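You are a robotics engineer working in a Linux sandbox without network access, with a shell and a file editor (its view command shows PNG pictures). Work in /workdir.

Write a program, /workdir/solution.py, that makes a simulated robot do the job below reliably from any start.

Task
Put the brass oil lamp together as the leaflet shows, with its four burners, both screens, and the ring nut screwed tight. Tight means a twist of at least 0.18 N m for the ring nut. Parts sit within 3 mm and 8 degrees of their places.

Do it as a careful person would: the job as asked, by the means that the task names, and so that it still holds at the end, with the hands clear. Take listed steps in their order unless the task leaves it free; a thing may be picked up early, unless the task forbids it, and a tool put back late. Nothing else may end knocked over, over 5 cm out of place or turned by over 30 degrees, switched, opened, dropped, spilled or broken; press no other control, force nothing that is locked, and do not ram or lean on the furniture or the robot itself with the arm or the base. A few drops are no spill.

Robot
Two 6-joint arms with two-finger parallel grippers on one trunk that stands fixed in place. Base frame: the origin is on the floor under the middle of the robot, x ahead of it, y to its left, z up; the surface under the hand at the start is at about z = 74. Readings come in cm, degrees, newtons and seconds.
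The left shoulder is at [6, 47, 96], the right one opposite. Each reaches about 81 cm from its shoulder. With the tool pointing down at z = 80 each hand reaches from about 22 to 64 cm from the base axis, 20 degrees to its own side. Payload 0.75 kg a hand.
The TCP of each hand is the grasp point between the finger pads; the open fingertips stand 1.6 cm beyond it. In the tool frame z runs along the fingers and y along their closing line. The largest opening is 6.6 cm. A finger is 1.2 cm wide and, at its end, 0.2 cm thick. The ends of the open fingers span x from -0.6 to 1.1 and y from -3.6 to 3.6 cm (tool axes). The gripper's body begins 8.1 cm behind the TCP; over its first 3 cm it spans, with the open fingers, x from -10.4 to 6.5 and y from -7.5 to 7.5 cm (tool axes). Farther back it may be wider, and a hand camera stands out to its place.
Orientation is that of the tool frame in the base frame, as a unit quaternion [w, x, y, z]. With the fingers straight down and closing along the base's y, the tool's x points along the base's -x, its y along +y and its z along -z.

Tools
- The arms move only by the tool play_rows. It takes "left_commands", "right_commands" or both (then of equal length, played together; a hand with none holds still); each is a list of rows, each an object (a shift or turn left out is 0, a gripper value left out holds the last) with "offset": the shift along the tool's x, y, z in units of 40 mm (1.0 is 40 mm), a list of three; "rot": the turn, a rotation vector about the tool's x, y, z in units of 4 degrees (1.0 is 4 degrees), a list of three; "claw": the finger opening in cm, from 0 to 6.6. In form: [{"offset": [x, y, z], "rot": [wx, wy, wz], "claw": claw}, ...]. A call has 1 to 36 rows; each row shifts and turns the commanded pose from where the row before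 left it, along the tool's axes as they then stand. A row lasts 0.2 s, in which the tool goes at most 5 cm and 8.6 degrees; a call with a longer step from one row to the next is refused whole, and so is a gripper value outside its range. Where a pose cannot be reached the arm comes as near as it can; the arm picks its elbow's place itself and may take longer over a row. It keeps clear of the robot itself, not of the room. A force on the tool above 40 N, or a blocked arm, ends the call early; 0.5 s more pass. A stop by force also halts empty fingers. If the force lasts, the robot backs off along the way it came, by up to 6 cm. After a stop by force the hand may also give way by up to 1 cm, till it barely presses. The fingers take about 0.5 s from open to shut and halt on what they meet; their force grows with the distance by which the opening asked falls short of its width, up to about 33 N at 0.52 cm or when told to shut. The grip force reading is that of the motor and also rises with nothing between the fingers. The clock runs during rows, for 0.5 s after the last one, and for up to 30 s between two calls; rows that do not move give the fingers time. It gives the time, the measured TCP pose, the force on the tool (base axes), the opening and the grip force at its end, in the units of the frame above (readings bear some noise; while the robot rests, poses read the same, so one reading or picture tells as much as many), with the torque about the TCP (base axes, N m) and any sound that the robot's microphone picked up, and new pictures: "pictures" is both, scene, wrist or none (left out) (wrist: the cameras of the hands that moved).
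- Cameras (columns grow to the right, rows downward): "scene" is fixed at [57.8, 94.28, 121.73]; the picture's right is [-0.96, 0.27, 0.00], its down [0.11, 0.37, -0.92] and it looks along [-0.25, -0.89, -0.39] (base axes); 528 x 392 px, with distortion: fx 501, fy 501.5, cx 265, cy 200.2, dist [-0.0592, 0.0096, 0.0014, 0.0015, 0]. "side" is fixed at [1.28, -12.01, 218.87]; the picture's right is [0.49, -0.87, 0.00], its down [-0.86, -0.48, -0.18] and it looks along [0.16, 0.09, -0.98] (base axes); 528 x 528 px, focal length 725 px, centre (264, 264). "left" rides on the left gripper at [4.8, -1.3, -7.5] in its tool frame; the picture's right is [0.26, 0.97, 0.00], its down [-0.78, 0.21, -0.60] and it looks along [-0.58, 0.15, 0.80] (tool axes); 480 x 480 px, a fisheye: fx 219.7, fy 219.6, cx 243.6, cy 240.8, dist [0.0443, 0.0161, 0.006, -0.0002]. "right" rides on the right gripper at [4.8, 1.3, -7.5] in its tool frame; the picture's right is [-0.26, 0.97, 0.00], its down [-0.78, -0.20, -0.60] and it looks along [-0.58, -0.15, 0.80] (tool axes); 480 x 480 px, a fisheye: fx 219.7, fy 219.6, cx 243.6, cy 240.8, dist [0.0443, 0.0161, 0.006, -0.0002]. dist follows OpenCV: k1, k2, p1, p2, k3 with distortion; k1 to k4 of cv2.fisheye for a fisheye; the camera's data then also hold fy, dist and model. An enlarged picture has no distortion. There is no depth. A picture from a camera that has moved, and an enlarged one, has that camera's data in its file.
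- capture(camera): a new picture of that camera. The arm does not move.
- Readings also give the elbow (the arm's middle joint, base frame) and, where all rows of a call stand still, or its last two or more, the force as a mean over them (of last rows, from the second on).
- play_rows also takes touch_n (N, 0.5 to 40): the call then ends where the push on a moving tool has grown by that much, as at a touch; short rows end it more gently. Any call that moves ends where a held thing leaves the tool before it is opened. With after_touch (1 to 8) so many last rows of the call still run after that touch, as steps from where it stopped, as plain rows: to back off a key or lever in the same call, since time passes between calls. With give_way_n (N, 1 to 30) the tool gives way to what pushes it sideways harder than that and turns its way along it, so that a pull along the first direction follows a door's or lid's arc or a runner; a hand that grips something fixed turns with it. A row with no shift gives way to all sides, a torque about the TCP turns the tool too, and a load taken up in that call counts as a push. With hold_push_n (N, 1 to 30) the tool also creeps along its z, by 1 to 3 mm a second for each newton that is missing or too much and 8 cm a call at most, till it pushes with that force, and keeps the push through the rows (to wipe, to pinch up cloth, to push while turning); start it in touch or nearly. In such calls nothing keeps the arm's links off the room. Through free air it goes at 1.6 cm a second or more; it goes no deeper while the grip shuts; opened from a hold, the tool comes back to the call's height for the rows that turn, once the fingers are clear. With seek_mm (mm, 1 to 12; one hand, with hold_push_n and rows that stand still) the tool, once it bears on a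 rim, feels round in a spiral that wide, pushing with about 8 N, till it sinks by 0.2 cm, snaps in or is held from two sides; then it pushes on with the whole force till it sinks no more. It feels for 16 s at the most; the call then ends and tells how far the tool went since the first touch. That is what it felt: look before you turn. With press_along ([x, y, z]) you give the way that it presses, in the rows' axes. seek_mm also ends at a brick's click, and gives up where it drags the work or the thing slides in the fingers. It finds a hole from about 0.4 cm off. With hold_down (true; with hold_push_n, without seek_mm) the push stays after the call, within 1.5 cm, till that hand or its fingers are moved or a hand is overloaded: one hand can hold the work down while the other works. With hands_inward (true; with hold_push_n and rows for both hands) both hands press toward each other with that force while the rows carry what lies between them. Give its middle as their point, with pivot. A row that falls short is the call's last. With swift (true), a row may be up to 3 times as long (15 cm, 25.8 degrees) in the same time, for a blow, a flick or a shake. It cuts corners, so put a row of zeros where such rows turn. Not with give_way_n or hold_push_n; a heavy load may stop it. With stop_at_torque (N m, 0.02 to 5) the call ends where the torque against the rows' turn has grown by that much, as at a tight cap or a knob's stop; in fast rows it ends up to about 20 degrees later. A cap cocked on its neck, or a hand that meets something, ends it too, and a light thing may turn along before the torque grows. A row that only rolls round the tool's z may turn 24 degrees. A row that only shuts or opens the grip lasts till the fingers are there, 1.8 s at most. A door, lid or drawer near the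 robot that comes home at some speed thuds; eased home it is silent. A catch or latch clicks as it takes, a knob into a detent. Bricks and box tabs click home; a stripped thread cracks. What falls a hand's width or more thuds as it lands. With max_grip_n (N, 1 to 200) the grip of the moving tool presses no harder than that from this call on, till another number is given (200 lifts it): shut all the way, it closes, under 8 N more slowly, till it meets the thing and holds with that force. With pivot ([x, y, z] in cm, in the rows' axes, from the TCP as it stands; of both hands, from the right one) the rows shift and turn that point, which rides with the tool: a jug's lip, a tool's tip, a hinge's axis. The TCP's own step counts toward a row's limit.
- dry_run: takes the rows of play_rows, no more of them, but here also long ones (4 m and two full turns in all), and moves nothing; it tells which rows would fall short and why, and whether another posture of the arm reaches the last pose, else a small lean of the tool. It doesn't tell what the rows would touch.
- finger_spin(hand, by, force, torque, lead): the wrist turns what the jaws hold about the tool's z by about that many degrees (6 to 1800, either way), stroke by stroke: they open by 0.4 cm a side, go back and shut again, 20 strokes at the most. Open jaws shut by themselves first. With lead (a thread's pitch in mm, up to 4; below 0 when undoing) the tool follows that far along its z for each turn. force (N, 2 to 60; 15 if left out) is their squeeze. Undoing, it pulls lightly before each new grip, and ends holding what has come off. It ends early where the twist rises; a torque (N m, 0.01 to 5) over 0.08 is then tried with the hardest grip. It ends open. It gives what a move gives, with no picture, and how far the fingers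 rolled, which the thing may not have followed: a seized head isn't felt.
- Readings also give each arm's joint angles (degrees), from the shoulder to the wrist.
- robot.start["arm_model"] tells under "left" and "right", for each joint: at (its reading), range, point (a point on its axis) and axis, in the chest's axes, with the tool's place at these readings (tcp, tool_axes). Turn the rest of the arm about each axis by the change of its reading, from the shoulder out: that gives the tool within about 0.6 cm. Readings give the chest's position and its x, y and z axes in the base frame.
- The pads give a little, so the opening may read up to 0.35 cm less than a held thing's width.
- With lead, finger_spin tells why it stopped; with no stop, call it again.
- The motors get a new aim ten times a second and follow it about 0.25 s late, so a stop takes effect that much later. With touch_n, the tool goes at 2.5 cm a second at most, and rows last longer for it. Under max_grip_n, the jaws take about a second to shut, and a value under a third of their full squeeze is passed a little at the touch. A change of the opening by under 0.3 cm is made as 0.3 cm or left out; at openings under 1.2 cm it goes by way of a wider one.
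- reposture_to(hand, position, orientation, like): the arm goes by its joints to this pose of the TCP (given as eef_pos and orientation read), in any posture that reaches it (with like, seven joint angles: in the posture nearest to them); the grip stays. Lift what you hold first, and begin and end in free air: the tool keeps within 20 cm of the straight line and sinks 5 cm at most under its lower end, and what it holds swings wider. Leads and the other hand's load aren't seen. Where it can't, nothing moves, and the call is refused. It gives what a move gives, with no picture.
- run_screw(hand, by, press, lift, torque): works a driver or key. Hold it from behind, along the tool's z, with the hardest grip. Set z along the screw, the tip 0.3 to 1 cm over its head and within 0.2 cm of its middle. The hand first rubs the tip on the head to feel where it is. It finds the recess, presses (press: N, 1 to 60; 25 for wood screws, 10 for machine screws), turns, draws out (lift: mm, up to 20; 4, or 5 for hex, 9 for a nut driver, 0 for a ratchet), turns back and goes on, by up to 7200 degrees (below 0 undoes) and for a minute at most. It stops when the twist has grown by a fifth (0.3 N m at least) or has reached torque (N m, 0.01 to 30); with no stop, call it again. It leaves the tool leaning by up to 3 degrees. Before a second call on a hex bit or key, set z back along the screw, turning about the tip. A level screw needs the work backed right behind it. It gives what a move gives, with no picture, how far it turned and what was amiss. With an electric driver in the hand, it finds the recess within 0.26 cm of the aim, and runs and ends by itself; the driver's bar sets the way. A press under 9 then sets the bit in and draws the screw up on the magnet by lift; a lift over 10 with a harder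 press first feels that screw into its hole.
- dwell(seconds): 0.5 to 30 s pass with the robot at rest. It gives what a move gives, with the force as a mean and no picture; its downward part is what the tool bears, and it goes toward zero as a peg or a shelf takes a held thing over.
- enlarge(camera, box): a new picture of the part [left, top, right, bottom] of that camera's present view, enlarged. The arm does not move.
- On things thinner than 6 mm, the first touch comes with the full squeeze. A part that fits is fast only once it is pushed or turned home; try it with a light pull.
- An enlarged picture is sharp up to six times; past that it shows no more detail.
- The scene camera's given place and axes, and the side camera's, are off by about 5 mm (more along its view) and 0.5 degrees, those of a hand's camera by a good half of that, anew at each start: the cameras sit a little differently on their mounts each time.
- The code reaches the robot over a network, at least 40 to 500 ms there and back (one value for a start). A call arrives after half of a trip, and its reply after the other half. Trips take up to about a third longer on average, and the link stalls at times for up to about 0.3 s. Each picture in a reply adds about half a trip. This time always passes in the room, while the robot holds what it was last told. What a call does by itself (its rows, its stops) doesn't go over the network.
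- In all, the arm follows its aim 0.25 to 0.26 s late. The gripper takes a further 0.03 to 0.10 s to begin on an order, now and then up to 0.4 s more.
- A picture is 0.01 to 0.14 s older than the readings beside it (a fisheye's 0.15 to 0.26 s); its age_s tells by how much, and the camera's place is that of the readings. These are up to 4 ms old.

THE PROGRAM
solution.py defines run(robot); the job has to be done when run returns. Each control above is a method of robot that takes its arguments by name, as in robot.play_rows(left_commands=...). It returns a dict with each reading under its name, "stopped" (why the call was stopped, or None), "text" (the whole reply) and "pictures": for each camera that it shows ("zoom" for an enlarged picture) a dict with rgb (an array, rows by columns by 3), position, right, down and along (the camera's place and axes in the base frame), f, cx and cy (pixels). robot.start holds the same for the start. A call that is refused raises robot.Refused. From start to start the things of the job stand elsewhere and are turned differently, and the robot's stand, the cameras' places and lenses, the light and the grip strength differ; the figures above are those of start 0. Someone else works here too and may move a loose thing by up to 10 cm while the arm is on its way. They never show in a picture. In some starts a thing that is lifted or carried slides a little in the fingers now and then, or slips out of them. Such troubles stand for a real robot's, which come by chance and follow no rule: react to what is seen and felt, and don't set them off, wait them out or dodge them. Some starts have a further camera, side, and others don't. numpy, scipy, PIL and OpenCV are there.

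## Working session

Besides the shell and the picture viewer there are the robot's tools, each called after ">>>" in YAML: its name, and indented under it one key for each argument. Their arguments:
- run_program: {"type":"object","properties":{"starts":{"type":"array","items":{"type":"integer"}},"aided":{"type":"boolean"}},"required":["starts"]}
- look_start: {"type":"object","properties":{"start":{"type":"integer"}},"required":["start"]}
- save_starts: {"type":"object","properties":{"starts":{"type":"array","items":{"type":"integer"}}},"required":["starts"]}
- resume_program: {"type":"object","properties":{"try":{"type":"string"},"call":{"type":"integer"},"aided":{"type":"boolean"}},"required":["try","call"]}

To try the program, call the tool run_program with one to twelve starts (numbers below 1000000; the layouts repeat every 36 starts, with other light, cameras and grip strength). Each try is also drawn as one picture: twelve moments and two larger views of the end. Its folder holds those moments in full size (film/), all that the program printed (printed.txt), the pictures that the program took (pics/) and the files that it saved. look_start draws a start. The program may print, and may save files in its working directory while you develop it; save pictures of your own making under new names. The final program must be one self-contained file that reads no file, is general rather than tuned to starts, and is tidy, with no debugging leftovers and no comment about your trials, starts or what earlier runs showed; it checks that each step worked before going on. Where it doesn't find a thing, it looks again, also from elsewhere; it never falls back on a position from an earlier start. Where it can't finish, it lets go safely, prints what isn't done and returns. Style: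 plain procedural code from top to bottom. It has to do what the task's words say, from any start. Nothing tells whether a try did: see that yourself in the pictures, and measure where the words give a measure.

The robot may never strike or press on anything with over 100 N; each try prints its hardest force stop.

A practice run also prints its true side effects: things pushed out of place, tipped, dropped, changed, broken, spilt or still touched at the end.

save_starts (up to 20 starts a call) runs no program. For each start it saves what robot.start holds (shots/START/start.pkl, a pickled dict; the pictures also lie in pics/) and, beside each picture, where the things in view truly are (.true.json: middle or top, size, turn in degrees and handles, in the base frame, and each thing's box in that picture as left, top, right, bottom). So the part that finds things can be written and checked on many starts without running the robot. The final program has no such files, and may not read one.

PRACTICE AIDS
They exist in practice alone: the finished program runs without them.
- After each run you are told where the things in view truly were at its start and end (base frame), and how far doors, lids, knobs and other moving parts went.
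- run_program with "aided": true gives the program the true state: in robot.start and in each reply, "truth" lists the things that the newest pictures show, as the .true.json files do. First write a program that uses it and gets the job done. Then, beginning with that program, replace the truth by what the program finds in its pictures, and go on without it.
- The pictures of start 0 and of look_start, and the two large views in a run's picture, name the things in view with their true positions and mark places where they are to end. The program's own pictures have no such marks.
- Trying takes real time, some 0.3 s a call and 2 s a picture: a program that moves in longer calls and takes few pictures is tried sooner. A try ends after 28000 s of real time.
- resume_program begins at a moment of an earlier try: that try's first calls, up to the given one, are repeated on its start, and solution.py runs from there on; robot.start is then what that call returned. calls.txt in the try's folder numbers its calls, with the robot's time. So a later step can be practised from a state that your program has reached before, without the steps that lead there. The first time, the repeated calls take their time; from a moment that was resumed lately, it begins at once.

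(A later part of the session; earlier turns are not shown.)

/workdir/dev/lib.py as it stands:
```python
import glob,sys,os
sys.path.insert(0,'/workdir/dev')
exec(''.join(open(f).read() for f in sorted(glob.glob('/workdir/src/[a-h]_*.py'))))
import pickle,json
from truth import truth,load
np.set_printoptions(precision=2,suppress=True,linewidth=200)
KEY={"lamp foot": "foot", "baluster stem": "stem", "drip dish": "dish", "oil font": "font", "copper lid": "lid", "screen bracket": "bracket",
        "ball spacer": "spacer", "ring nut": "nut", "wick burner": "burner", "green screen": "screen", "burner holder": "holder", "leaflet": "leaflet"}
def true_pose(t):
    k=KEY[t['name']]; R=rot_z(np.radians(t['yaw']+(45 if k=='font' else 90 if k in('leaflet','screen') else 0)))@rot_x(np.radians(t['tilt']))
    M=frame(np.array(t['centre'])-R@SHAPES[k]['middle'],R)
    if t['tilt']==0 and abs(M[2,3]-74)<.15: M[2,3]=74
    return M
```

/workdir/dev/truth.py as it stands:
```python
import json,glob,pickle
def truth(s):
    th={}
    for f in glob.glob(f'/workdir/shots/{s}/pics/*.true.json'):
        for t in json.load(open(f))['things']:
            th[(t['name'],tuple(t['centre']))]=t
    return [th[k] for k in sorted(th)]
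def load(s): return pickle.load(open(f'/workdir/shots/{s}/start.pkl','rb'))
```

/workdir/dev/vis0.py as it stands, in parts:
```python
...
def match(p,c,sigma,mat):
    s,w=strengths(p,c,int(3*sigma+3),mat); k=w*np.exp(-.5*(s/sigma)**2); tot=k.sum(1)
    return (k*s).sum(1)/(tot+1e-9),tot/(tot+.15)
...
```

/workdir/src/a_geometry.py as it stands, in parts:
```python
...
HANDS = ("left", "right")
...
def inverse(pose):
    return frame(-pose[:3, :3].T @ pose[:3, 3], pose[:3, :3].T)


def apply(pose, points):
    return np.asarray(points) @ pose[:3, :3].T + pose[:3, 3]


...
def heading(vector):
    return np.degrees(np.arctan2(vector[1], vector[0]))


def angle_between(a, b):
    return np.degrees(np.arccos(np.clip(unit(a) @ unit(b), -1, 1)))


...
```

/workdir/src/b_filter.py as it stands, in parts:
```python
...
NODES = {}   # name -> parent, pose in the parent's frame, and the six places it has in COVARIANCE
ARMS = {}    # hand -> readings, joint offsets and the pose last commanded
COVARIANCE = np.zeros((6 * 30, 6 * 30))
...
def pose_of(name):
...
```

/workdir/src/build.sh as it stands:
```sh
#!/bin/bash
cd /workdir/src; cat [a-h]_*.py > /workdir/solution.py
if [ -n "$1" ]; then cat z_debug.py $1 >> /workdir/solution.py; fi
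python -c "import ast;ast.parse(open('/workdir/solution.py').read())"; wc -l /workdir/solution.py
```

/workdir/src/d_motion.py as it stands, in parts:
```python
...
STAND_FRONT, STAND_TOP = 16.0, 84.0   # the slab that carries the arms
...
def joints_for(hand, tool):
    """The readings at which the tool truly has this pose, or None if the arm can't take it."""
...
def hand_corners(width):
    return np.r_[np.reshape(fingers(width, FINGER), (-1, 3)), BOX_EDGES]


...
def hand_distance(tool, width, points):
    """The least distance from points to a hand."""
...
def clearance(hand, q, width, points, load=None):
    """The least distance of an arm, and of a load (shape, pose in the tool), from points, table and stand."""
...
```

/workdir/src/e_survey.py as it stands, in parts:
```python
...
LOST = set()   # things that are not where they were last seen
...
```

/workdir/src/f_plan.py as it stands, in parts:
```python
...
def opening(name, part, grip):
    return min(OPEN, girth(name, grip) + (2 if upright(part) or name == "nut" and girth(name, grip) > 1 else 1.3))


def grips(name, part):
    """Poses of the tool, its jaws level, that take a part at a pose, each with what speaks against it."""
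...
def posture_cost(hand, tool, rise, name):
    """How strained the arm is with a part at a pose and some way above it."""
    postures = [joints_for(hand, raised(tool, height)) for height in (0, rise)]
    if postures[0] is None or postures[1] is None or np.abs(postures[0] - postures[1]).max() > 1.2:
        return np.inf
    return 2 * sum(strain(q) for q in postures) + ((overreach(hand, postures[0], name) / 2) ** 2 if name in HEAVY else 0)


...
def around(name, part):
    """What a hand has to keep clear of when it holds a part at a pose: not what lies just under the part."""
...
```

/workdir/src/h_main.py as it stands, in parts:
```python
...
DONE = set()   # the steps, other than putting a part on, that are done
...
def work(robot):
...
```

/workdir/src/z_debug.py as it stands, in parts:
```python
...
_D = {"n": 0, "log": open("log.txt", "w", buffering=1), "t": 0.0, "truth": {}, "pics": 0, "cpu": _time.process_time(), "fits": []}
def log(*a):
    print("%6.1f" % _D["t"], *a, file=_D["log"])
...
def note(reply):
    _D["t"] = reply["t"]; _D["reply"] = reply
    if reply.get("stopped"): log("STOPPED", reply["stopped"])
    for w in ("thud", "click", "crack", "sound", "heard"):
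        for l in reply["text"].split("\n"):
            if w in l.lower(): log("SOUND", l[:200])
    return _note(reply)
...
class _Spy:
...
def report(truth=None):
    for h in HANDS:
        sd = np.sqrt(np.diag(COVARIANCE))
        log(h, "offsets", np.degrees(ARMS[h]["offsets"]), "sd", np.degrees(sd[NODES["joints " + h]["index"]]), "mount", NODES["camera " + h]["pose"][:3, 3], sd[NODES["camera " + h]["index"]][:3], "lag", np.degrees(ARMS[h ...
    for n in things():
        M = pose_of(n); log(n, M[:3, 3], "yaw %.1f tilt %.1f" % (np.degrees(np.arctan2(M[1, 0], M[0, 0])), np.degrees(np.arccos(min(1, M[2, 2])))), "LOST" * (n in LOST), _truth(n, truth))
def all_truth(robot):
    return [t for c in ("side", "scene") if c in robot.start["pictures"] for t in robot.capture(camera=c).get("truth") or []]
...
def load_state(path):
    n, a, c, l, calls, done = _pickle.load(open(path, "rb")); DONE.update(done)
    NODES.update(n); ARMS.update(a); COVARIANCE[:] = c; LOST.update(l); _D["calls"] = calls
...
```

```bash
cd /workdir/dev; time python tn.py 033_start36 033_start48 033_start38 033_start40 033_start41 033_start42 033_start43 033_start44 033_start45 033_start46
```

```text
033_start36 333 w 4.1 best 14 scores [1.28 1.27 1.27 1.28 1.32 1.34 1.36 1.66 1.68 1.67 1.65 1.42 1.41] tilt 102 yaw -172 true ('-172.0', '101')
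033_start36 334 w 4.1 best 14 scores [1.29 1.31 1.31 1.35 1.41 1.42 1.45 1.5  1.69 1.68 1.52 1.52 1.49] tilt 17 yaw 75 true ('74.0', '18')
033_start48 338 w 0.6 best 14 scores [0.   1.21 0.   0.   0.   0.   0.   0.   1.53 0.   1.13 0.   0.  ] tilt 97 yaw 45 true None
033_start48 338 w 0.6 best 14 scores [0.   1.21 0.   0.   0.   0.   0.   0.   1.53 0.   1.13 0.   0.  ] tilt 97 yaw 45 true None
033_start48 346 w 4.1 best 0 scores [1.22 1.15 1.21 1.28 1.4  1.72 1.76 1.73 1.38 1.37 1.35 1.31 1.26] tilt 101 yaw 56 true ('57.0', '101')
033_start48 347 w 4.1 best 0 scores [0.   1.05 1.09 1.13 1.2  1.43 1.52 1.35 1.29 1.26 1.24 1.21 1.16] tilt 1 yaw -135 true ('-134.0', '1')
033_start38 327 w 3.9 best 0 scores [0.   0.   0.   0.   1.58 1.61 1.62 0.   0.   0.   0.   0.   0.  ] tilt 99 yaw 92 true ('93.0', '99')
033_start38 328 w 3.9 best 0 scores [1.16 0.   1.19 0.   1.24 0.   1.61 0.   0.   0.   0.   0.   0.  ] tilt 101 yaw 47 true ('47.0', '101')
033_start38 333 w 4.1 best 0 scores [1.29 1.33 1.37 1.39 1.45 1.68 1.71 1.46 1.44 1.39 1.36 1.3  1.26] tilt 101 yaw 44 true ('44.0', '101')
033_start38 334 w 4.1 best 0 scores [1.32 1.36 1.4  1.42 1.47 1.54 1.69 1.53 1.48 1.44 1.42 1.36 1.35] tilt 1 yaw 135 true ('136.0', '1')
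033_start40 377 w 4.1 best 0 scores [1.51 1.45 1.4  1.43 1.47 1.67 1.71 1.67 1.46 1.47 1.53 1.51 1.53] tilt 102 yaw -143 true ('-143.0', '101')
033_start40 378 w 4.1 best 0 scores [1.47 1.45 1.39 1.42 1.44 1.68 1.73 1.52 1.45 1.41 1.46 1.49 1.51] tilt 1 yaw -135 true ('-135.0', '1')
033_start41 59 w 4.1 best -21 scores [1.5  1.65 1.72 1.75 1.74 1.51 1.45 1.41 1.36 1.31 1.23 1.23 1.23] tilt 102 yaw 72 true ('72.0', '101')
033_start41 60 w 4.1 best -14 scores [1.5  1.51 1.53 1.72 1.72 1.48 1.43 1.39 1.35 1.31 1.25 1.25 1.24] tilt 18 yaw -38 true ('-36.0', '18')
033_start41 326 w 4.0 best 0 scores [1.28 1.29 1.32 1.36 1.41 1.67 1.74 1.67 1.41 1.34 1.31 1.34 1.33] tilt 1 yaw -20 true ('-20.0', '1')
033_start41 327 w 4.0 best 0 scores [1.33 1.32 1.36 1.43 1.48 1.49 1.69 1.62 1.51 1.47 1.46 1.46 1.38] tilt 1 yaw 44 true ('44.0', '0')
033_start42 318 w 4.0 best 0 scores [1.25 1.26 1.24 1.25 1.29 1.65 1.67 1.27 1.2  1.1  1.04 0.   1.02] tilt 102 yaw 122 true ('122.0', '102')
033_start42 319 w 4.0 best 0 scores [0.   1.05 1.07 1.03 1.07 1.14 1.45 1.08 0.   0.   0.   0.   0.  ] tilt 0 yaw 118 true ('118.0', '0')
033_start43 360 w 4.0 best 0 scores [1.44 1.45 1.38 1.41 1.45 1.67 1.71 1.66 1.43 1.43 1.49 1.5  1.51] tilt 101 yaw -148 true ('-148.0', '101')
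033_start43 361 w 4.0 best 0 scores [1.46 1.44 1.39 1.4  1.45 1.48 1.7  1.48 1.47 1.45 1.52 1.51 1.51] tilt 1 yaw 90 true ('90.0', '0')
033_start44 328 w 4.1 best 0 scores [1.26 1.3  1.34 1.38 1.44 1.65 1.72 1.47 1.41 1.37 1.33 1.29 1.25] tilt 101 yaw 34 true ('34.0', '101')
033_start44 329 w 4.1 best 0 scores [1.27 1.31 1.35 1.38 1.44 1.48 1.69 1.48 1.43 1.37 1.36 1.31 1.27] tilt 1 yaw 178 true ('179.0', '1')
033_start45 336 w 4.1 best 0 scores [1.51 1.47 1.42 1.46 1.49 1.67 1.73 1.68 1.49 1.46 1.54 1.55 1.56] tilt 102 yaw -140 true ('-141.0', '102')
033_start45 337 w 4.1 best 0 scores [1.51 1.5  1.44 1.46 1.49 1.52 1.8  1.54 1.55 1.51 1.6  1.64 1.64] tilt 0 yaw 75 true ('74.0', '0')
033_start46 339 w 4.1 best 0 scores [1.28 1.33 1.37 1.4  1.45 1.72 1.78 1.73 1.44 1.42 1.38 1.34 1.28] tilt 102 yaw 91 true ('90.0', '102')
033_start46 340 w 4.1 best 0 scores [1.2  1.24 1.16 1.31 1.38 1.46 1.55 1.45 1.36 1.34 1.32 1.27 1.2 ] tilt 0 yaw -135 true ('-135.0', '0')
real	0m55.069s
user	1m40.912s
sys	0m0.970s
```

```bash
cd /workdir/src; cat x_run.py x_hand.py; grep -n "STATE 1[456]" ../runs/033_start36/log.txt; cat > x_res.py <<'E'
def run(robot):
    robot = _Spy(robot)
    load_state("/workdir/runs/033_start36/state_15nut.pkl")
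    note(robot.start)
    try: work(robot)
    except Exception: print(_tb.format_exc()[-700:]); log(_tb.format_exc())
    report(all_truth(robot))
    print("t", _D["t"], "pics", _D["pics"], "cpu %.0f" % (_time.process_time() - _D["cpu"]))
E
sed -n 615,626p ../runs/033_start36/calls.txt | cut -c1-150
```

```text
_run = run
def run(robot):
    robot = _Spy(robot)
    try: _run(robot)
    except Exception: print(_tb.format_exc()[-700:]); log(_tb.format_exc())
    report(all_truth(robot))
    print("t", _D["t"], "pics", _D["pics"], "cpu %.0f" % (_time.process_time() - _D["cpu"]))
def run(robot):
    robot = _Spy(robot); _D["keep"] = True
    try:
        begin(robot); survey(robot)
        tr = all_truth(robot); report(tr); _pickle.dump(_D["fits"], open("fits.pkl", "wb")); save_state("end")
        park(robot, "left"); park(robot, "right")
        for k, (az, tilt, w) in enumerate([(10, 20, 6.6), (10, 20, 2.0), (100, 0, 6.6)]):
            travel(robot, "right", reach("right", frame((38, -10, 102), pointing(az, tilt))), w)
            if k == 0: travel(robot, "left", reach("left", frame((33, 14, 108), pointing(-85, 55))), OPEN)
            p = close_picture(robot, "left", apply(pose_of("right"), [(-2, 0, -8)]), 14)
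            _pickle.dump(({a: p[a] for a in ("rgb", "f", "cx", "cy")}, inverse(pose_of("camera left")) @ pose_of("right"), ARMS["right"]["width"]), open("hand%d.pkl" % k, "wb"))
    except Exception: print(_tb.format_exc()[-900:])
    print("t", _D["t"], "pics", _D["pics"], "cpu", _time.process_time() - _D["cpu"], "missing", missing())
1541: 969.4 STATE 14nut call 571
1689:1081.6 STATE 15nut call 623
1771:1251.2 STATE 16nut call 710
615 1063.4 s play_rows
616 1063.7 s enlarge
617 1069.0 s play_rows
618 1073.6 s play_rows
619 1073.9 s enlarge
620 1075.5 s play_rows
621 1078.1 s play_rows
622 1079.1 s play_rows
623 1081.6 s play_rows
624 1086.2 s play_rows
625 1087.9 s play_rows
626 1088.2 s capture
```

```bash
cd /workdir/src; ./build.sh x_res.py
```

```text
2123 /workdir/solution.py
```

>>> resume_program:
  try: "033_start36"
  call: 623
  aided: true

```text
start 36: the program ran to its end; ended at 1198 s after 51 calls; force stops 0; side effects: none; picture: runs/035_start36/film.png
truly, at the start (base frame, cm): lamp foot middle [27.6, -0.4, 84.5], turned -89.0 degrees; baluster stem middle [20.4, 19.4, 76.2], turned -78.0 degrees; drip dish middle [30.9, 36.5, 75.2], turned 148.0 degrees; oil font middle [37.8, 18.6, 76.1], turned -2.0 degrees; wick burner middle [43.1, 4.8, 75.6], turned 166.0 degrees; wick burner middle [34.1, 9.1, 75.6], turned 20.0 degrees; wick burner middle [28.4, 14.6, 75.6], turned 82.0 degrees; wick burner middle [42.6, -31.1, 75.6], turned -30.0 degrees; copper lid middle [49.7, 27.9, 74.9], turned -88.0 degrees; screen bracket middle [26.5, -29.0, 74.7], turned 12.0 degrees; ball spacer middle [52.0, -27.6, 75.4], turned 48.0 degrees; green screen middle [37.1, -12.7, 78.2], turned -87.0 degrees; green screen middle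 [37.4, -18.7, 78.2], turned -87.0 degrees; ring nut middle [39.4, -2.5, 74.9], turned -165.0 degrees; burner holder middle [31.5, -15.7, 74.8], turned -87.0 degrees; leaflet middle [69.3, 0.9, 87.3], turned -76.0 degrees
truly, at the end (base frame, cm): lamp foot middle [27.5, -0.9, 84.5], turned -89.0 degrees; baluster stem middle [27.5, -0.9, 78.8], turned -47.0 degrees; drip dish middle [27.5, -0.9, 82.3], turned -31.0 degrees; oil font middle [27.5, -0.9, 85.6], turned 0.0 degrees; wick burner middle [23.1, 3.5, 87.1], turned 136.0 degrees; wick burner middle [31.8, -5.3, 87.1], turned -9.0 degrees; wick burner middle [31.8, 3.4, 87.1], turned 53.0 degrees; wick burner middle [23.1, -5.3, 87.1], turned 13.0 degrees; copper lid middle [27.5, -0.9, 88.6], turned -133.0 degrees; screen bracket middle [27.5, -0.9, 90.2], turned -5.0 degrees; ball spacer middle [27.5, -0.9, 92.3], turned 117.0 degrees; green screen middle [37.1, -12.7, 78.2], turned -87.0 degrees; green screen middle [37.4, -18.7, 78.2], turned -87.0 degrees; ring nut middle [21.5, -10.7, 75.8], turned -128.0 degrees; burner holder middle [31.5, -15.7, 74.8], turned -87.0 degrees
no hand can take the nut
no hand can take the nut
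no hand can take the nut
no hand can take the nut
no hand can take the nut
not done: nut, tightening, screen 1, screen 2, inspection
t 1198.0 pics 19 cpu 29
```

```bash
cd /workdir; grep -v "fit f" runs/035_start36/log.txt | cut -c1-190 | head -50; ls runs/035_start36/*.pkl | grep state
```

```text
1081.6 STATE 01nut call 623
1081.6 == work_on nut cpu 0
1081.6 > search
1086.1   move right call 624 [ 30.05 -41.89 105.95] az -0 tilt 10 miss [ 0.06  0.11 -0.05] 0.1 F [7.2, 2.2, 4.6] w 6.58
1087.8   move left call 625 [ 30.04  41.91 106.05] az 0 tilt 10 miss [ 0.04 -0.09  0.05] 0.2 F [0.1, -0.5, 5.4] w 6.6
1087.8 > scan left
1089.8   move right call 627 [ 30.   -41.97 105.95] az -0 tilt 10 miss [ 0.    0.03 -0.05] 0.1 F [6.8, 3.0, 3.7] w 6.58
1089.8 > scan right
1089.8      -> screen 1 at [ 37.05 -18.57  74.6 ] moved [0.01 0.02 0.  ] [ 0.06  0.01 -0.03] true [37.4, -18.7, 78.2] yaw -87.0 tilt 0 err [-0.37  0.13  0.05]
1094.8   move left call 630 [ 36.03  12.98 105.91] az -11 tilt 15 miss [ 0.03 -0.02 -0.09] 0.4 F [-7.1, 10.4, -6.1] w 6.6
1094.8 > scan left
1094.8      -> screen 2 at [ 36.67 -12.58  74.59] moved [-0.   -0.02 -0.  ] [-0.16 -0.06  0.01] true [37.1, -12.7, 78.2] yaw -87.0 tilt 0 err [-0.41  0.11  0.04]
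1100.0   move left call 633 [ 29.94  41.94 105.89] az -0 tilt 10 miss [-0.04 -0.04 -0.1 ] 0.3 F [8.3, -2.9, 4.4] w 6.6
1103.5   move right call 634 [ 36.06 -12.98 106.08] az 11 tilt 15 miss [ 0.05 -0.01  0.05] 0.3 F [-5.8, -8.3, -3.6] w 6.58
1103.5 > scan right
1103.5      -> screen 1 at [ 37.03 -18.58  74.6 ] moved [-0.01 -0.01  0.  ] [-0.03  0.04  0.05] true [37.4, -18.7, 78.2] yaw -87.0 tilt 0 err [-0.38  0.12  0.05]
1103.5      -> screen 2 at [ 36.66 -12.59  74.59] moved [-0. -0. -0.] [-0.01 -0.05 -0.01] true [37.1, -12.7, 78.2] yaw -87.0 tilt 0 err [-0.42  0.1   0.04]
1117.7   move right call 644 [ 29.93 -42.04 105.97] az -0 tilt 10 miss [-0.03 -0.03 -0.03] 0.3 F [7.2, 2.8, 3.1] w 6.58
1122.7   move left call 645 [ 50.    32.91 106.88] az -106 tilt 25 miss [-0.   -0.1  -0.12] 0.4 F [-16.2, 1.7, -7.6] w 6.6
1122.7 > scan left
1128.5   move left call 647 [ 30.14  42.04 105.95] az -1 tilt 10 miss [ 0.14  0.04 -0.05] 0.4 F [8.3, -1.0, 5.1] w 6.6
1133.5   move right call 648 [ 50.06 -32.99 106.95] az 105 tilt 25 miss [ 0.06  0.01 -0.05] 0.1 F [-7.9, -1.2, -3.2] w 6.58
1133.5 > scan right
1133.5      -> screen 1 at [ 37.02 -18.59  74.6 ] moved [-0.01 -0.    0.  ] [0.01 0.03 0.04] true [37.4, -18.7, 78.2] yaw -87.0 tilt 0 err [-0.38  0.11  0.05]
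1133.5      -> screen 2 at [ 36.66 -12.59  74.59] moved [0. 0. 0.] [ 0.04 -0.01  0.05] true [37.1, -12.7, 78.2] yaw -87.0 tilt 0 err [-0.42  0.1   0.04]
1133.5 STATE 02nut call 652
1133.5 == work_on nut cpu 12
1133.5 > in_the_way nut
1133.5 < in_the_way TROUBLE no hand can take the nut
1133.5 == TROUBLE no hand can take the nut
1133.5 > free_hand left
1142.8   jaws left 6.6 -> 6.6 0.1 [4.0, -0.5, 0.5]
1145.3   move left call 654 [ 29.32  41.98 109.63] az 1 tilt 10 miss [ 0.01 -0.06 -0.19] 0.3 F [1.3, 1.1, -6.2] w 6.6
1145.3 > free_hand right
1146.4   jaws right 6.6 -> 6.58 0.0 [-3.4, -0.8, -1.0]
1148.8   move right call 656 [ 50.52 -34.53 110.45] az 105 tilt 25 miss [-0.03  0.07 -0.07] 0.3 F [-15.4, -0.5, -8.7] w 6.58
1148.8 STATE 03nut call 656
1148.8 == work_on nut cpu 15
1148.8 > in_the_way nut
1148.8 < in_the_way TROUBLE no hand can take the nut
1148.8 == TROUBLE no hand can take the nut
1148.8 > free_hand left
1153.3   jaws left 6.6 -> 6.6 0.1 [2.3, -0.8, -2.7]
1155.5   move left call 658 [ 28.6   41.91 113.71] az 1 tilt 11 miss [-0.   -0.03 -0.12] 0.1 F [-4.8, 3.3, -7.3] w 6.6
1155.5 > free_hand right
1156.6   jaws right 6.6 -> 6.58 0.1 [-11.3, -1.1, -6.4]
1159.1   move right call 660 [ 51.06 -36.21 114.1 ] az 104 tilt 25 miss [ 0.06  0.01 -0.05] 0.3 F [-5.4, 1.0, -2.7] w 6.58
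1159.1 STATE 04nut call 660
1159.1 == work_on nut cpu 19
1159.1 > in_the_way nut
runs/035_start36/state_01nut.pkl
runs/035_start36/state_02nut.pkl
runs/035_start36/state_03nut.pkl
runs/035_start36/state_04nut.pkl
runs/035_start36/state_05nut.pkl
runs/035_start36/state_06nut.pkl
```

```bash
cd /workdir/dev; cat > tg.py <<'E'
from lib import *
n,a,c,l,calls,done=pickle.load(open(sys.argv[1],'rb')); NODES.update(n);ARMS.update(a);COVARIANCE[:]=c;LOST.update(l);DONE.update(done)
name=sys.argv[2]; part=pose_of(name); print(part, pose_of('holder'), pose_of('table')[:3,3])
points=around(name,part); rows=[]
for cost,tool in grips(name,part):
    for hand in HANDS:
        pc=posture_cost(hand,tool,7,name)
        if pc<np.inf:
            grip=inverse(tool)@part; w=opening(name,part,grip); q=joints_for(hand,tool)
            corners=apply(tool,hand_corners(w))
            rows.append((clearance(hand,q,w,points),hand,round(cost,1),round(pc,1),round(heading(tool[:3,2])),round(angle_between(tool[:3,2],np.array([0,0,-1.]))),w,round(hand_distance(tool,w,points),2),round(np.maximum(corners[:, 0] - STAND_FRONT, corners[:, 2] - STAND_TOP).min() - 1,2)))
for r in sorted(rows,key=lambda r:-r[0])[:12]: print(r)
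E
python tg.py ../runs/035_start36/state_02nut.pkl nut; grep "fit f.*nut" ../runs/035_start36/log.txt | cut -c1-100
```

```text
[[ -0.61  -0.44  -0.67  22.82]
 [ -0.8    0.37   0.48 -11.77]
 [  0.03   0.82  -0.57  77.12]
 [  0.     0.     0.     1.  ]] [[ -0.     1.     0.    31.1 ]
 [ -1.    -0.     0.   -15.59]
 [  0.     0.     1.    74.  ]
 [  0.     0.     0.     1.  ]] [17.  0. 74.]
(0.0, 'right', 0.0, 2.1, 144, 30, 6.23, 0.0, np.float64(0.12))
(0.0, 'right', 0.0, 2.3, 144, 35, 6.23, 0.0, np.float64(0.52))
(0.0, 'right', 0.0, 2.6, 144, 40, 6.23, 0.0, np.float64(0.72))
(0.0, 'right', 0.0, 2.8, 144, 45, 6.23, 0.0, np.float64(0.72))
(0.0, 'right', 0.0, 3.0, 144, 50, 6.23, 0.0, np.float64(0.72))
(0.0, 'right', 0.0, 3.2, 144, 55, 6.23, 0.0, np.float64(0.73))
(0.0, 'right', 0.0, 3.5, 144, 60, 6.23, 0.0, np.float64(0.74))
(0.0, 'right', 1.6, 1.7, 169, 10, 6.23, 0.0, np.float64(0.18))
(0.0, 'right', 1.6, 1.8, 169, 15, 6.23, 0.0, np.float64(0.96))
(0.0, 'right', 1.6, 2.0, 169, 20, 6.23, 0.0, np.float64(1.51))
(0.0, 'right', 1.6, 2.2, 169, 25, 6.23, 0.0, np.float64(1.94))
(0.0, 'right', 1.6, 2.3, 169, 30, 6.23, 0.0, np.float64(1.93))
1133.5   fit f007 pic 19 right nut guess: e0.78 f0.97 s1.8 n105
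1133.5   fit f008 pic 19 right nut guess: e0.64 f0.89 s2.1 n92
1133.5   fit f009 pic 19 right nut guess: e0.31 f0.48 s0.9 n114 BAD
```

```bash
cd /workdir/src; ./build.sh x_run.py; cat > ../dev/endchk.py <<'E'
import sys,re
for run in sys.argv[1:]:
    L=open(f'/workdir/runs/{run}/log.txt').read()
    tr=re.findall(r'== TROUBLE (.*)',L); 
    tail=L[L.rfind('left offsets'):]
    y={}
    for l in tail.split('\n'):
        m=re.match(r'\s*[\d.]+ (font|bracket) .* yaw (\S+) tilt \S+ .*true .* yaw (\S+) tilt',l)
        if m: y[m[1]]=(float(m[2]),float(m[3]))
    d=None
    if len(y)==2: d=((y['bracket'][1]-y['font'][1]+45)%90-45, (y['bracket'][0]-y['font'][0])%90-45)
    print(run,'bracket off true/believed',d and '%.0f %.1f'%d,'stops',L.count('STOPPED')-len(re.findall('STOPPED.*(torque|twist)',L)),tr)
E
python ../dev/endchk.py $(cd ../runs; ls -d 03[123]_*) | cut -c1-200
```

```text
2122 /workdir/solution.py
031_start17 bracket off true/believed 1 0.6 stops 1 ['the arm was stopped: stopped in row 8 (left hand): the held thing left the tool; the commanded pose is now the measured one']
031_start18 bracket off true/believed 0 0.1 stops 0 []
031_start19 bracket off true/believed 1 0.5 stops 0 []
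031_start20 bracket off true/believed 0 -0.1 stops 0 ['the font is not between the fingers']
031_start21 bracket off true/believed 0 0.9 stops 0 []
031_start22 bracket off true/believed 0 0.1 stops 0 []
031_start23 bracket off true/believed 1 0.6 stops 0 []
031_start24 bracket off true/believed 0 0.0 stops 0 []
032_start25 bracket off true/believed 0 -0.4 stops 0 []
032_start26 bracket off true/believed -1 -0.5 stops 0 []
032_start27 bracket off true/believed 1 0.4 stops 0 []
032_start28 bracket off true/believed 0 0.2 stops 0 []
032_start29 bracket off true/believed 0 -0.1 stops 0 []
032_start30 bracket off true/believed 1 0.3 stops 0 []
032_start31 bracket off true/believed 0 0.3 stops 0 []
032_start32 bracket off true/believed 0 -0.3 stops 0 []
032_start33 bracket off true/believed -2 -2.9 stops 1 ["the screen 1 can't be lined up", 'the arm was stopped: stopped in row 5 (right hand): the force on the tool passed its limit at 40 N (the readin
032_start34 bracket off true/believed -1 -0.3 stops 0 []
032_start35 bracket off true/believed 0 -0.3 stops 0 []
033_start36 bracket off true/believed -5 0.3 stops 0 ['the nut is not in its place', 'not found: nut', 'not found: nut']
033_start38 bracket off true/believed 0 0.1 stops 0 []
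033_start40 bracket off true/believed 0 0.0 stops 0 []
033_start41 bracket off true/believed -1 -0.5 stops 0 []
033_start42 bracket off true/believed -2 -1.6 stops 0 []
033_start43 bracket off true/believed -1 -1.0 stops 0 ['the font is not between the fingers']
033_start44 bracket off true/believed 0 -0.8 stops 0 []
033_start45 bracket off true/believed -1 -0.2 stops 0 []
033_start46 bracket off true/believed 0 0.6 stops 0 []
033_start48 bracket off true/believed 0 -0.9 stops 0 []
```

>>> run_program:
  starts: [36,37,39,47,49,50,51,52,53,54]
  aided: true

```text
start 36: the program ran to its end; ended at 1491 s after 873 calls; force stops 0; side effects: none; picture: runs/036_start36/film.png
truly, at the start (base frame, cm): lamp foot middle [27.6, -0.4, 84.5], turned -89.0 degrees; baluster stem middle [20.4, 19.4, 76.2], turned -78.0 degrees; drip dish middle [30.9, 36.5, 75.2], turned 148.0 degrees; oil font middle [37.8, 18.6, 76.1], turned -2.0 degrees; wick burner middle [43.1, 4.8, 75.6], turned 166.0 degrees; wick burner middle [34.1, 9.1, 75.6], turned 20.0 degrees; wick burner middle [28.4, 14.6, 75.6], turned 82.0 degrees; wick burner middle [42.6, -31.1, 75.6], turned -30.0 degrees; copper lid middle [49.7, 27.9, 74.9], turned -88.0 degrees; screen bracket middle [26.5, -29.0, 74.7], turned 12.0 degrees; ball spacer middle [52.0, -27.6, 75.4], turned 48.0 degrees; green screen middle [37.1, -12.7, 78.2], turned -87.0 degrees; green screen middle [37.4, -18.7, 78.2], turned -87.0 degrees; ring nut middle [39.4, -2.5, 74.9], turned -165.0 degrees; burner holder middle [31.5, -15.7, 74.8], turned -87.0 degrees; leaflet middle [69.3, 0.9, 87.3], turned -76.0 degrees
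truly, at the end (base frame, cm): lamp foot middle [27.5, -0.9, 84.5], turned -89.0 degrees; baluster stem middle [27.4, -0.9, 78.8], turned -47.0 degrees; drip dish middle [27.4, -0.9, 82.3], turned -31.0 degrees; oil font middle [27.4, -0.9, 85.6], turned -1.0 degrees; wick burner middle [23.1, 3.5, 87.1], turned 163.0 degrees; wick burner middle [31.8, -5.4, 87.1], turned -11.0 degrees; wick burner middle [31.8, 3.4, 87.1], turned 52.0 degrees; wick burner middle [23.0, -5.2, 87.1], turned 10.0 degrees; copper lid middle [27.5, -1.0, 88.6], turned -133.0 degrees; screen bracket middle [27.5, -1.0, 90.2], turned -1.0 degrees; ball spacer middle [27.4, -0.9, 92.3], turned 122.0 degrees; green screen middle [20.0, -0.9, 93.4], turned -1.0 degrees; green screen middle [35.0, -1.0, 93.4], turned -1.0 degrees; ring nut middle [27.5, -0.9, 96.7], turned 23.0 degrees; burner holder middle [31.5, -15.7, 74.8], turned -87.0 degrees
the lamp is put together
t 1489.4 pics 485 cpu 298

start 37: the program ran to its end; ended at 1362 s after 918 calls; force stops 0; side effects: none; picture: runs/036_start37/film.png
truly, at the start (base frame, cm): lamp foot middle [52.6, 7.1, 84.5], turned -7.0 degrees; baluster stem middle [35.8, 7.2, 76.2], turned -141.0 degrees; drip dish middle [34.1, 37.7, 75.2], turned 84.0 degrees; oil font middle [52.3, 24.0, 76.1], turned 41.0 degrees; wick burner middle [31.7, 26.5, 75.6], turned -160.0 degrees; wick burner middle [36.1, -23.0, 75.6], turned -147.0 degrees; wick burner middle [46.2, -22.5, 75.6], turned -129.0 degrees; wick burner middle [42.0, -0.9, 75.6], turned 38.0 degrees; copper lid middle [55.2, 47.1, 74.9], turned -86.0 degrees; screen bracket middle [57.6, -13.3, 74.7], turned -116.0 degrees; ball spacer middle [48.8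, -17.4, 75.4], turned 151.0 degrees; green screen middle [39.5, -8.0, 78.2], turned -76.0 degrees; green screen middle [40.9, -13.8, 78.2], turned -76.0 degrees; ring nut middle [38.7, -31.7, 74.9], turned 142.0 degrees; burner holder middle [34.6, -12.0, 74.8], turned -76.0 degrees
truly, at the end (base frame, cm): lamp foot middle [31.3, 6.8, 84.5], turned -7.0 degrees; baluster stem middle [31.4, 6.7, 78.8], turned 34.0 degrees; drip dish middle [31.4, 6.8, 82.3], turned -174.0 degrees; oil font middle [31.3, 6.8, 85.6], turned -2.0 degrees; wick burner middle [27.1, 11.3, 87.1], turned -179.0 degrees; wick burner middle [35.5, 2.3, 87.1], turned -92.0 degrees; wick burner middle [26.8, 2.6, 87.1], turned -98.0 degrees; wick burner middle [35.9, 11.1, 87.1], turned 96.0 degrees; copper lid middle [31.4, 6.8, 88.6], turned -145.0 degrees; screen bracket middle [31.3, 6.8, 90.2], turned 178.0 degrees; ball spacer middle [31.3, 6.8, 92.3], turned 165.0 degrees; green screen middle [38.8, 6.5, 93.4], turned -2.0 degrees; green screen middle [23.6, 7.0, 93.4], turned -2.0 degrees; ring nut middle [31.3, 6.8, 96.7], turned 96.0 degrees; burner holder middle [34.6, -12.0, 74.8], turned -76.0 degrees
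the dish is not between the fingers
the lamp is put together
t 1361.2 pics 489 cpu 279

start 39: the program ran to its end; ended at 1250 s after 832 calls; force stops 0; side effects: none; picture: runs/036_start39/film.png
truly, at the start (base frame, cm): lamp foot middle [51.1, 3.4, 84.5], turned 95.0 degrees; baluster stem middle [32.9, 10.8, 76.2], turned -15.0 degrees; drip dish middle [40.3, 28.7, 75.2], turned 91.0 degrees; oil font middle [57.5, 24.9, 76.1], turned -175.0 degrees; wick burner middle [39.6, -27.3, 75.6], turned -131.0 degrees; wick burner middle [37.0, -3.9, 75.6], turned 69.0 degrees; wick burner middle [39.3, 0.6, 75.6], turned 55.0 degrees; wick burner middle [62.2, 5.5, 75.6], turned 108.0 degrees; copper lid middle [65.0, 42.0, 74.9], turned -75.0 degrees; screen bracket middle [57.1, -17.1, 74.7], turned 95.0 degrees; ball spacer middle [30.5, 1.4, 75.4], turned 170.0 degrees; green screen middle [48.7, -10.4, 78.2], turned -87.0 degrees; green screen middle [49.1, -16.4, 78.2], turned -87.0 degrees; ring nut middle [48.8, -25.8, 74.9], turned 89.0 degrees; burner holder middle [43.1, -13.4, 74.8], turned -87.0 degrees
truly, at the end (base frame, cm): lamp foot middle [44.3, 28.4, 79.9], turned 103.0 degrees; baluster stem middle [39.0, 28.4, 81.7], turned -79.0 degrees; drip dish middle [42.4, 28.4, 80.6], turned 96.0 degrees; oil font middle [45.9, 28.4, 79.3], turned 89.0 degrees; wick burner middle [46.2, 32.7, 74.8], turned -93.0 degrees; wick burner middle [49.0, 24.0, 82.6], turned -162.0 degrees; wick burner middle [49.2, 32.7, 82.5], turned -164.0 degrees; wick burner middle [46.9, 24.7, 74.8], turned 94.0 degrees; copper lid middle [48.8, 28.5, 78.2], turned -40.0 degrees; screen bracket middle [50.4, 28.5, 77.6], turned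 84.0 degrees; ball spacer middle [30.5, 1.4, 75.4], turned 170.0 degrees; green screen middle [48.7, -10.4, 78.2], turned -87.0 degrees; green screen middle [49.1, -16.4, 78.2], turned -87.0 degrees; ring nut middle [48.8, -25.8, 74.9], turned 89.0 degrees; burner holder middle [43.1, -13.4, 74.8], turned -87.0 degrees
the bracket has slipped
not found: bracket
not found: bracket
not done: bracket, spacer, nut, tightening, screen 1, screen 2, inspection
t 1249.3 pics 479 cpu 330

start 47: the program ran to its end; ended at 1584 s after 1008 calls; force stops 0; side effects: none; picture: runs/036_start47/film.png
truly, at the start (base frame, cm): lamp foot middle [53.4, 5.4, 84.5], turned 104.0 degrees; baluster stem middle [30.4, 6.7, 76.2], turned -178.0 degrees; drip dish middle [37.9, 36.3, 75.2], turned -91.0 degrees; oil font middle [60.7, 29.1, 76.1], turned -176.0 degrees; wick burner middle [37.5, 4.9, 75.6], turned -132.0 degrees; wick burner middle [32.9, -29.1, 75.6], turned -40.0 degrees; wick burner middle [31.3, -33.4, 75.6], turned 16.0 degrees; wick burner middle [40.3, -27.9, 75.6], turned 103.0 degrees; copper lid middle [54.4, 44.6, 74.9], turned -117.0 degrees; screen bracket middle [55.7, -28.6, 74.7], turned -172.0 degrees; ball spacer middle [31.8, -24.2, 75.4], turned 84.0 degrees; green screen middle [48.2, -10.4, 78.2], turned -88.0 degrees; green screen middle [48.4, -16.4, 78.2], turned -88.0 degrees; ring nut middle [64.8, -15.9, 74.9], turned 65.0 degrees; burner holder middle [42.5, -13.4, 74.8], turned -88.0 degrees
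truly, at the end (base frame, cm): lamp foot middle [34.9, 5.6, 84.5], turned 104.0 degrees; baluster stem middle [34.9, 5.6, 78.8], turned 1.0 degrees; drip dish middle [34.9, 5.6, 82.3], turned 178.0 degrees; oil font middle [34.9, 5.5, 85.6], turned 134.0 degrees; wick burner middle [34.8, -0.7, 87.1], turned -148.0 degrees; wick burner middle [41.0, 5.4, 87.1], turned -40.0 degrees; wick burner middle [35.0, 11.7, 87.1], turned -90.0 degrees; wick burner middle [28.6, 5.6, 87.1], turned 117.0 degrees; copper lid middle [34.9, 5.6, 88.6], turned -178.0 degrees; screen bracket middle [34.9, 5.6, 90.2], turned -46.0 degrees; ball spacer middle [34.9, 5.6, 92.3], turned 52.0 degrees; green screen middle [40.3, 0.1, 93.4], turned -46.0 degrees; green screen middle [29.7, 11.0, 93.4], turned -45.0 degrees; ring nut middle [34.9, 5.6, 96.7], turned 56.0 degrees; burner holder middle [42.5, -13.4, 74.8], turned -88.0 degrees
a pose is beyond the right arm
a pose is beyond the right arm
the lamp is put together
t 1583.2 pics 534 cpu 300

start 49: the program ran to its end; ended at 1711 s after 1070 calls; force stops 0; side effects: none; picture: runs/036_start49/film.png
truly, at the start (base frame, cm): lamp foot middle [43.5, 9.0, 84.5], turned -90.0 degrees; baluster stem middle [26.8, 6.7, 76.2], turned -72.0 degrees; drip dish middle [34.2, 50.7, 75.2], turned -135.0 degrees; oil font middle [43.6, 25.4, 76.1], turned -138.0 degrees; wick burner middle [24.7, -5.3, 75.6], turned 66.0 degrees; wick burner middle [37.3, -18.7, 75.6], turned 17.0 degrees; wick burner middle [35.8, -23.8, 75.6], turned 82.0 degrees; wick burner middle [59.6, -13.1, 75.6], turned -144.0 degrees; copper lid middle [60.3, 41.3, 74.9], turned -55.0 degrees; screen bracket middle [55.0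, 2.4, 74.7], turned -90.0 degrees; ball spacer middle [30.7, -22.8, 75.4], turned 157.0 degrees; green screen middle [42.9, -5.6, 78.2], turned -91.0 degrees; green screen middle [42.8, -11.6, 78.2], turned -91.0 degrees; ring nut middle [47.1, -24.8, 74.9], turned 22.0 degrees; burner holder middle [37.1, -8.2, 74.8], turned -91.0 degrees; leaflet middle [75.2, 3.0, 87.3], turned -84.0 degrees
truly, at the end (base frame, cm): lamp foot middle [34.2, 7.5, 84.5], turned -158.0 degrees; baluster stem middle [34.3, 7.5, 78.8], turned 165.0 degrees; drip dish middle [34.3, 7.5, 82.3], turned -59.0 degrees; oil font middle [34.2, 7.5, 85.6], turned -120.0 degrees; wick burner middle [32.6, 13.5, 87.1], turned 167.0 degrees; wick burner middle [28.2, 5.8, 87.1], turned 5.0 degrees; wick burner middle [40.2, 9.0, 87.1], turned -168.0 degrees; wick burner middle [35.8, 1.5, 87.1], turned -116.0 degrees; copper lid middle [34.2, 7.5, 88.6], turned -86.0 degrees; screen bracket middle [34.3, 7.5, 90.2], turned -30.0 degrees; ball spacer middle [34.2, 7.5, 92.3], turned -113.0 degrees; green screen middle [40.9, 3.7, 93.4], turned -30.0 degrees; green screen middle [27.7, 11.3, 93.4], turned -30.0 degrees; ring nut middle [34.2, 7.5, 96.7], turned 145.0 degrees
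the lamp has been moved
the arm was stopped: stopped in row 9 (left hand): the held thing left the tool; the commanded pose is now the measured one
the arm was stopped: stopped in row 4 (left hand): the held thing left the tool; the commanded pose is now the measured one
the lamp is put together
t 1710.4 pics 576 cpu 391

start 50: the program ran to its end; ended at 1371 s after 877 calls; force stops 0; side effects: none; picture: runs/036_start50/film.png
truly, at the start (base frame, cm): lamp foot middle [56.7, 7.6, 84.5], turned 32.0 degrees; baluster stem middle [35.4, 6.1, 76.2], turned -138.0 degrees; drip dish middle [41.9, 43.4, 75.2], turned -173.0 degrees; oil font middle [56.3, 26.3, 76.1], turned 0.0 degrees; wick burner middle [43.4, 17.0, 75.6], turned -112.0 degrees; wick burner middle [60.0, -28.2, 75.6], turned 155.0 degrees; wick burner middle [43.9, 9.9, 75.6], turned 102.0 degrees; wick burner middle [61.2, -6.1, 75.6], turned -76.0 degrees; copper lid middle [65.9, 37.5, 74.9], turned -61.0 degrees; screen bracket middle [49.4, -22.4, 74.7], turned 169.0 degrees; ball spacer middle [36.4, -24.4, 75.4], turned -69.0 degrees; green screen middle [47.5, -8.8, 78.2], turned -98.0 degrees; green screen middle [46.6, -14.8, 78.2], turned -98.0 degrees; ring nut middle [54.6, -6.8, 74.9], turned 124.0 degrees; burner holder middle [41.4, -10.7, 74.8], turned -98.0 degrees
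truly, at the end (base frame, cm): lamp foot middle [33.7, 6.1, 84.5], turned 33.0 degrees; baluster stem middle [33.7, 6.0, 78.8], turned 89.0 degrees; drip dish middle [33.7, 6.0, 82.3], turned 135.0 degrees; oil font middle [33.7, 6.1, 85.6], turned 0.0 degrees; wick burner middle [38.1, 10.5, 87.1], turned -4.0 degrees; wick burner middle [29.4, 1.6, 87.1], turned -174.0 degrees; wick burner middle [29.3, 10.4, 87.1], turned 70.0 degrees; wick burner middle [38.1, 1.7, 87.1], turned -63.0 degrees; copper lid middle [33.7, 6.1, 88.6], turned -106.0 degrees; screen bracket middle [33.7, 6.0, 90.2], turned -179.0 degrees; ball spacer middle [33.7, 6.0, 92.3], turned -85.0 degrees; green screen middle [26.0, 5.9, 93.4], turned 1.0 degrees; green screen middle [41.0, 6.1, 93.4], turned 1.0 degrees; ring nut middle [33.6, 6.1, 96.7], turned 176.0 degrees
the arm was stopped: stopped in row 20 (left hand): the held thing left the tool; the commanded pose is now the measured one
the lamp is put together
t 1370.0 pics 458 cpu 286

start 51: the program ran to its end; ended at 1642 s after 910 calls; force stops 0; side effects: none; picture: runs/036_start51/film.png
truly, at the start (base frame, cm): lamp foot middle [38.4, 6.1, 84.5], turned 82.0 degrees; baluster stem middle [52.4, 23.2, 76.2], turned 43.0 degrees; drip dish middle [34.3, 53.4, 75.2], turned 138.0 degrees; oil font middle [39.3, 24.2, 76.1], turned -154.0 degrees; wick burner middle [40.6, -23.7, 75.6], turned 173.0 degrees; wick burner middle [26.5, -1.6, 75.6], turned 160.0 degrees; wick burner middle [28.8, -31.5, 75.6], turned -158.0 degrees; wick burner middle [36.0, -26.9, 75.6], turned 55.0 degrees; copper lid middle [59.2, 44.9, 74.9], turned -104.0 degrees; screen bracket middle [54.2, 4.2,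 74.7], turned -98.0 degrees; ball spacer middle [48.3, -28.4, 75.4], turned 126.0 degrees; green screen middle [45.5, -10.4, 78.2], turned -88.0 degrees; green screen middle [45.7, -16.4, 78.2], turned -88.0 degrees; ring nut middle [59.1, -14.7, 74.9], turned -46.0 degrees; burner holder middle [39.8, -13.3, 74.8], turned -88.0 degrees
truly, at the end (base frame, cm): lamp foot middle [35.6, 6.7, 84.5], turned 82.0 degrees; baluster stem middle [35.6, 6.6, 78.8], turned 12.0 degrees; drip dish middle [35.6, 6.6, 82.3], turned -143.0 degrees; oil font middle [35.6, 6.6, 85.6], turned 151.0 degrees; wick burner middle [37.3, 0.6, 87.1], turned -149.0 degrees; wick burner middle [33.9, 12.6, 87.1], turned 87.0 degrees; wick burner middle [41.5, 8.4, 87.1], turned -171.0 degrees; wick burner middle [29.6, 4.9, 87.1], turned 64.0 degrees; copper lid middle [35.6, 6.6, 88.6], turned -164.0 degrees; screen bracket middle [35.6, 6.6, 90.2], turned -29.0 degrees; ball spacer middle [35.6, 6.6, 92.3], turned 124.0 degrees; green screen middle [42.2, 3.0, 93.4], turned -29.0 degrees; green screen middle [29.1, 10.3, 93.4], turned -29.0 degrees; ring nut middle [35.6, 6.7, 96.7], turned 56.0 degrees; burner holder middle [39.8, -13.3, 74.8], turned -88.0 degrees
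the lamp is put together
t 1639.9 pics 503 cpu 260

start 52: the program ran to its end; ended at 1590 s after 852 calls; force stops 0; side effects: none; picture: runs/036_start52/film.png
truly, at the start (base frame, cm): lamp foot middle [39.2, 9.0, 84.5], turned -101.0 degrees; baluster stem middle [41.9, -11.6, 76.2], turned -93.0 degrees; drip dish middle [40.1, 35.5, 75.2], turned -23.0 degrees; oil font middle [58.6, 12.6, 76.1], turned -65.0 degrees; wick burner middle [50.0, -0.9, 75.6], turned 57.0 degrees; wick burner middle [58.5, -12.4, 75.6], turned 161.0 degrees; wick burner middle [39.2, -37.2, 75.6], turned 90.0 degrees; wick burner middle [47.7, -9.2, 75.6], turned -79.0 degrees; copper lid middle [59.4, 34.1, 74.9], turned -81.0 degrees; screen bracket middle [52.0, -40.4, 74.7], turned -29.0 degrees; ball spacer middle [34.4, -34.2, 75.4], turned -3.0 degrees; green screen middle [55.8, -21.7, 78.2], turned -98.0 degrees; green screen middle [55.0, -27.6, 78.2], turned -98.0 degrees; ring nut middle [58.5, -4.6, 74.9], turned 132.0 degrees; burner holder middle [49.8, -23.6, 74.8], turned -98.0 degrees
truly, at the end (base frame, cm): lamp foot middle [34.6, -5.3, 84.5], turned -101.0 degrees; baluster stem middle [34.6, -5.3, 78.8], turned -123.0 degrees; drip dish middle [34.6, -5.3, 82.3], turned -9.0 degrees; oil font middle [34.6, -5.3, 85.6], turned -106.0 degrees; wick burner middle [39.9, -2.3, 87.1], turned 116.0 degrees; wick burner middle [29.2, -8.4, 87.1], turned -172.0 degrees; wick burner middle [37.6, -10.7, 87.1], turned 164.0 degrees; wick burner middle [31.5, 0.1, 87.1], turned -160.0 degrees; copper lid middle [34.6, -5.3, 88.6], turned -129.0 degrees; screen bracket middle [34.6, -5.3, 90.2], turned -9.0 degrees; ball spacer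 middle [34.6, -5.3, 92.3], turned 61.0 degrees; green screen middle [27.3, -4.1, 93.4], turned -9.0 degrees; green screen middle [42.0, -6.5, 93.4], turned -9.0 degrees; ring nut middle [34.5, -5.3, 96.7], turned 175.0 degrees; burner holder middle [49.6, -23.6, 74.8], turned -98.0 degrees
the lamp is put together
t 1588.9 pics 456 cpu 295

start 53: the program ran to its end; ended at 1356 s after 877 calls; force stops 0; side effects: none; picture: runs/036_start53/film.png
truly, at the start (base frame, cm): lamp foot middle [40.7, -2.9, 84.5], turned 80.0 degrees; baluster stem middle [46.0, 23.0, 76.2], turned -146.0 degrees; drip dish middle [31.7, 24.4, 75.2], turned 79.0 degrees; oil font middle [49.8, 12.7, 76.1], turned -95.0 degrees; wick burner middle [52.8, -14.2, 75.6], turned -122.0 degrees; wick burner middle [38.6, -36.6, 75.6], turned -8.0 degrees; wick burner middle [38.9, -12.9, 75.6], turned -86.0 degrees; wick burner middle [53.1, -24.2, 75.6], turned -70.0 degrees; copper lid middle [61.7, 25.1, 74.9], turned -92.0 degrees; screen bracket middle [55.7, -38.0, 74.7], turned -112.0 degrees; ball spacer middle [31.3, -34.1, 75.4], turned 119.0 degrees; green screen middle [43.5, -21.5, 78.2], turned -90.0 degrees; green screen middle [43.5, -27.5, 78.2], turned -90.0 degrees; ring nut middle [33.1, -50.3, 74.9], turned 86.0 degrees; burner holder middle [37.8, -24.2, 74.8], turned -90.0 degrees; leaflet middle [76.2, -6.9, 87.3], turned -88.0 degrees
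truly, at the end (base frame, cm): lamp foot middle [32.8, 5.4, 84.5], turned 80.0 degrees; baluster stem middle [32.8, 5.3, 78.8], turned -147.0 degrees; drip dish middle [32.8, 5.4, 82.3], turned -88.0 degrees; oil font middle [32.9, 5.4, 85.6], turned -108.0 degrees; wick burner middle [27.4, 2.5, 87.1], turned -79.0 degrees; wick burner middle [38.3, 8.3, 87.1], turned 24.0 degrees; wick burner middle [35.7, -0.1, 87.1], turned -74.0 degrees; wick burner middle [30.0, 10.9, 87.1], turned -103.0 degrees; copper lid middle [32.8, 5.4, 88.6], turned -106.0 degrees; screen bracket middle [32.8, 5.4, 90.2], turned 163.0 degrees; ball spacer middle [32.8, 5.4, 92.3], turned 104.0 degrees; green screen middle [40.0, 3.2, 93.4], turned -17.0 degrees; green screen middle [25.7, 7.6, 93.4], turned -17.0 degrees; ring nut middle [32.8, 5.4, 96.7], turned 65.0 degrees; burner holder middle [37.7, -24.4, 74.8], turned -91.0 degrees
the arm was stopped: stopped in row 8 (left hand): the held thing left the tool; the commanded pose is now the measured one
the lamp is put together
t 1355.1 pics 470 cpu 249

start 54: the program ran to its end; ended at 1246 s after 926 calls; force stops 0; side effects: none; picture: runs/036_start54/film.png
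truly, at the start (base frame, cm): lamp foot middle [27.1, -4.3, 84.5], turned 57.0 degrees; baluster stem middle [46.6, 9.5, 76.2], turned -52.0 degrees; drip dish middle [30.0, 36.7, 75.2], turned 176.0 degrees; oil font middle [35.7, 12.8, 76.1], turned 111.0 degrees; wick burner middle [38.3, -13.9, 75.6], turned 7.0 degrees; wick burner middle [52.1, -21.1, 75.6], turned 32.0 degrees; wick burner middle [50.7, -4.2, 75.6], turned 155.0 degrees; wick burner middle [31.4, -30.6, 75.6], turned -164.0 degrees; copper lid middle [48.6, 26.9, 74.9], turned -93.0 degrees; screen bracket middle [45.6, -24.4, 74.7], turned -84.0 degrees; ball spacer middle [30.7, -43.3, 75.4], turned 83.0 degrees; green screen middle [37.2, -19.6, 78.2], turned -91.0 degrees; green screen middle [37.1, -25.6, 78.2], turned -91.0 degrees; ring nut middle [38.4, -42.7, 74.9], turned 33.0 degrees; burner holder middle [31.4, -22.3, 74.8], turned -91.0 degrees; leaflet middle [68.5, -16.9, 87.3], turned -87.0 degrees
truly, at the end (base frame, cm): lamp foot middle [27.1, -4.4, 84.5], turned 57.0 degrees; baluster stem middle [27.1, -4.4, 78.8], turned -92.0 degrees; drip dish middle [27.1, -4.4, 82.3], turned -5.0 degrees; oil font middle [27.1, -4.4, 85.6], turned 91.0 degrees; wick burner middle [22.7, 0.0, 87.1], turned -35.0 degrees; wick burner middle [31.5, -8.7, 87.1], turned 60.0 degrees; wick burner middle [22.8, -8.8, 87.1], turned 171.0 degrees; wick burner middle [31.4, 0.0, 87.1], turned -119.0 degrees; copper lid middle [27.1, -4.3, 88.6], turned -122.0 degrees; screen bracket middle [27.1, -4.3, 90.2], turned -180.0 degrees; ball spacer middle [27.1, -4.3, 92.3], turned 158.0 degrees; green screen middle [34.6, -4.3, 93.4], turned 0.0 degrees; green screen middle [19.5, -4.3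, 93.4], turned 0.0 degrees; ring nut middle [27.1, -4.3, 96.7], turned 101.0 degrees; burner holder middle [31.4, -22.3, 74.8], turned -91.0 degrees
the arm was stopped: stopped in row 7 (right hand): the held thing left the tool; the commanded pose is now the measured one
the arm was stopped: stopped in row 8 (right hand): the held thing left the tool; the commanded pose is now the measured one
the lamp is put together
t 1245.6 pics 504 cpu 264
```

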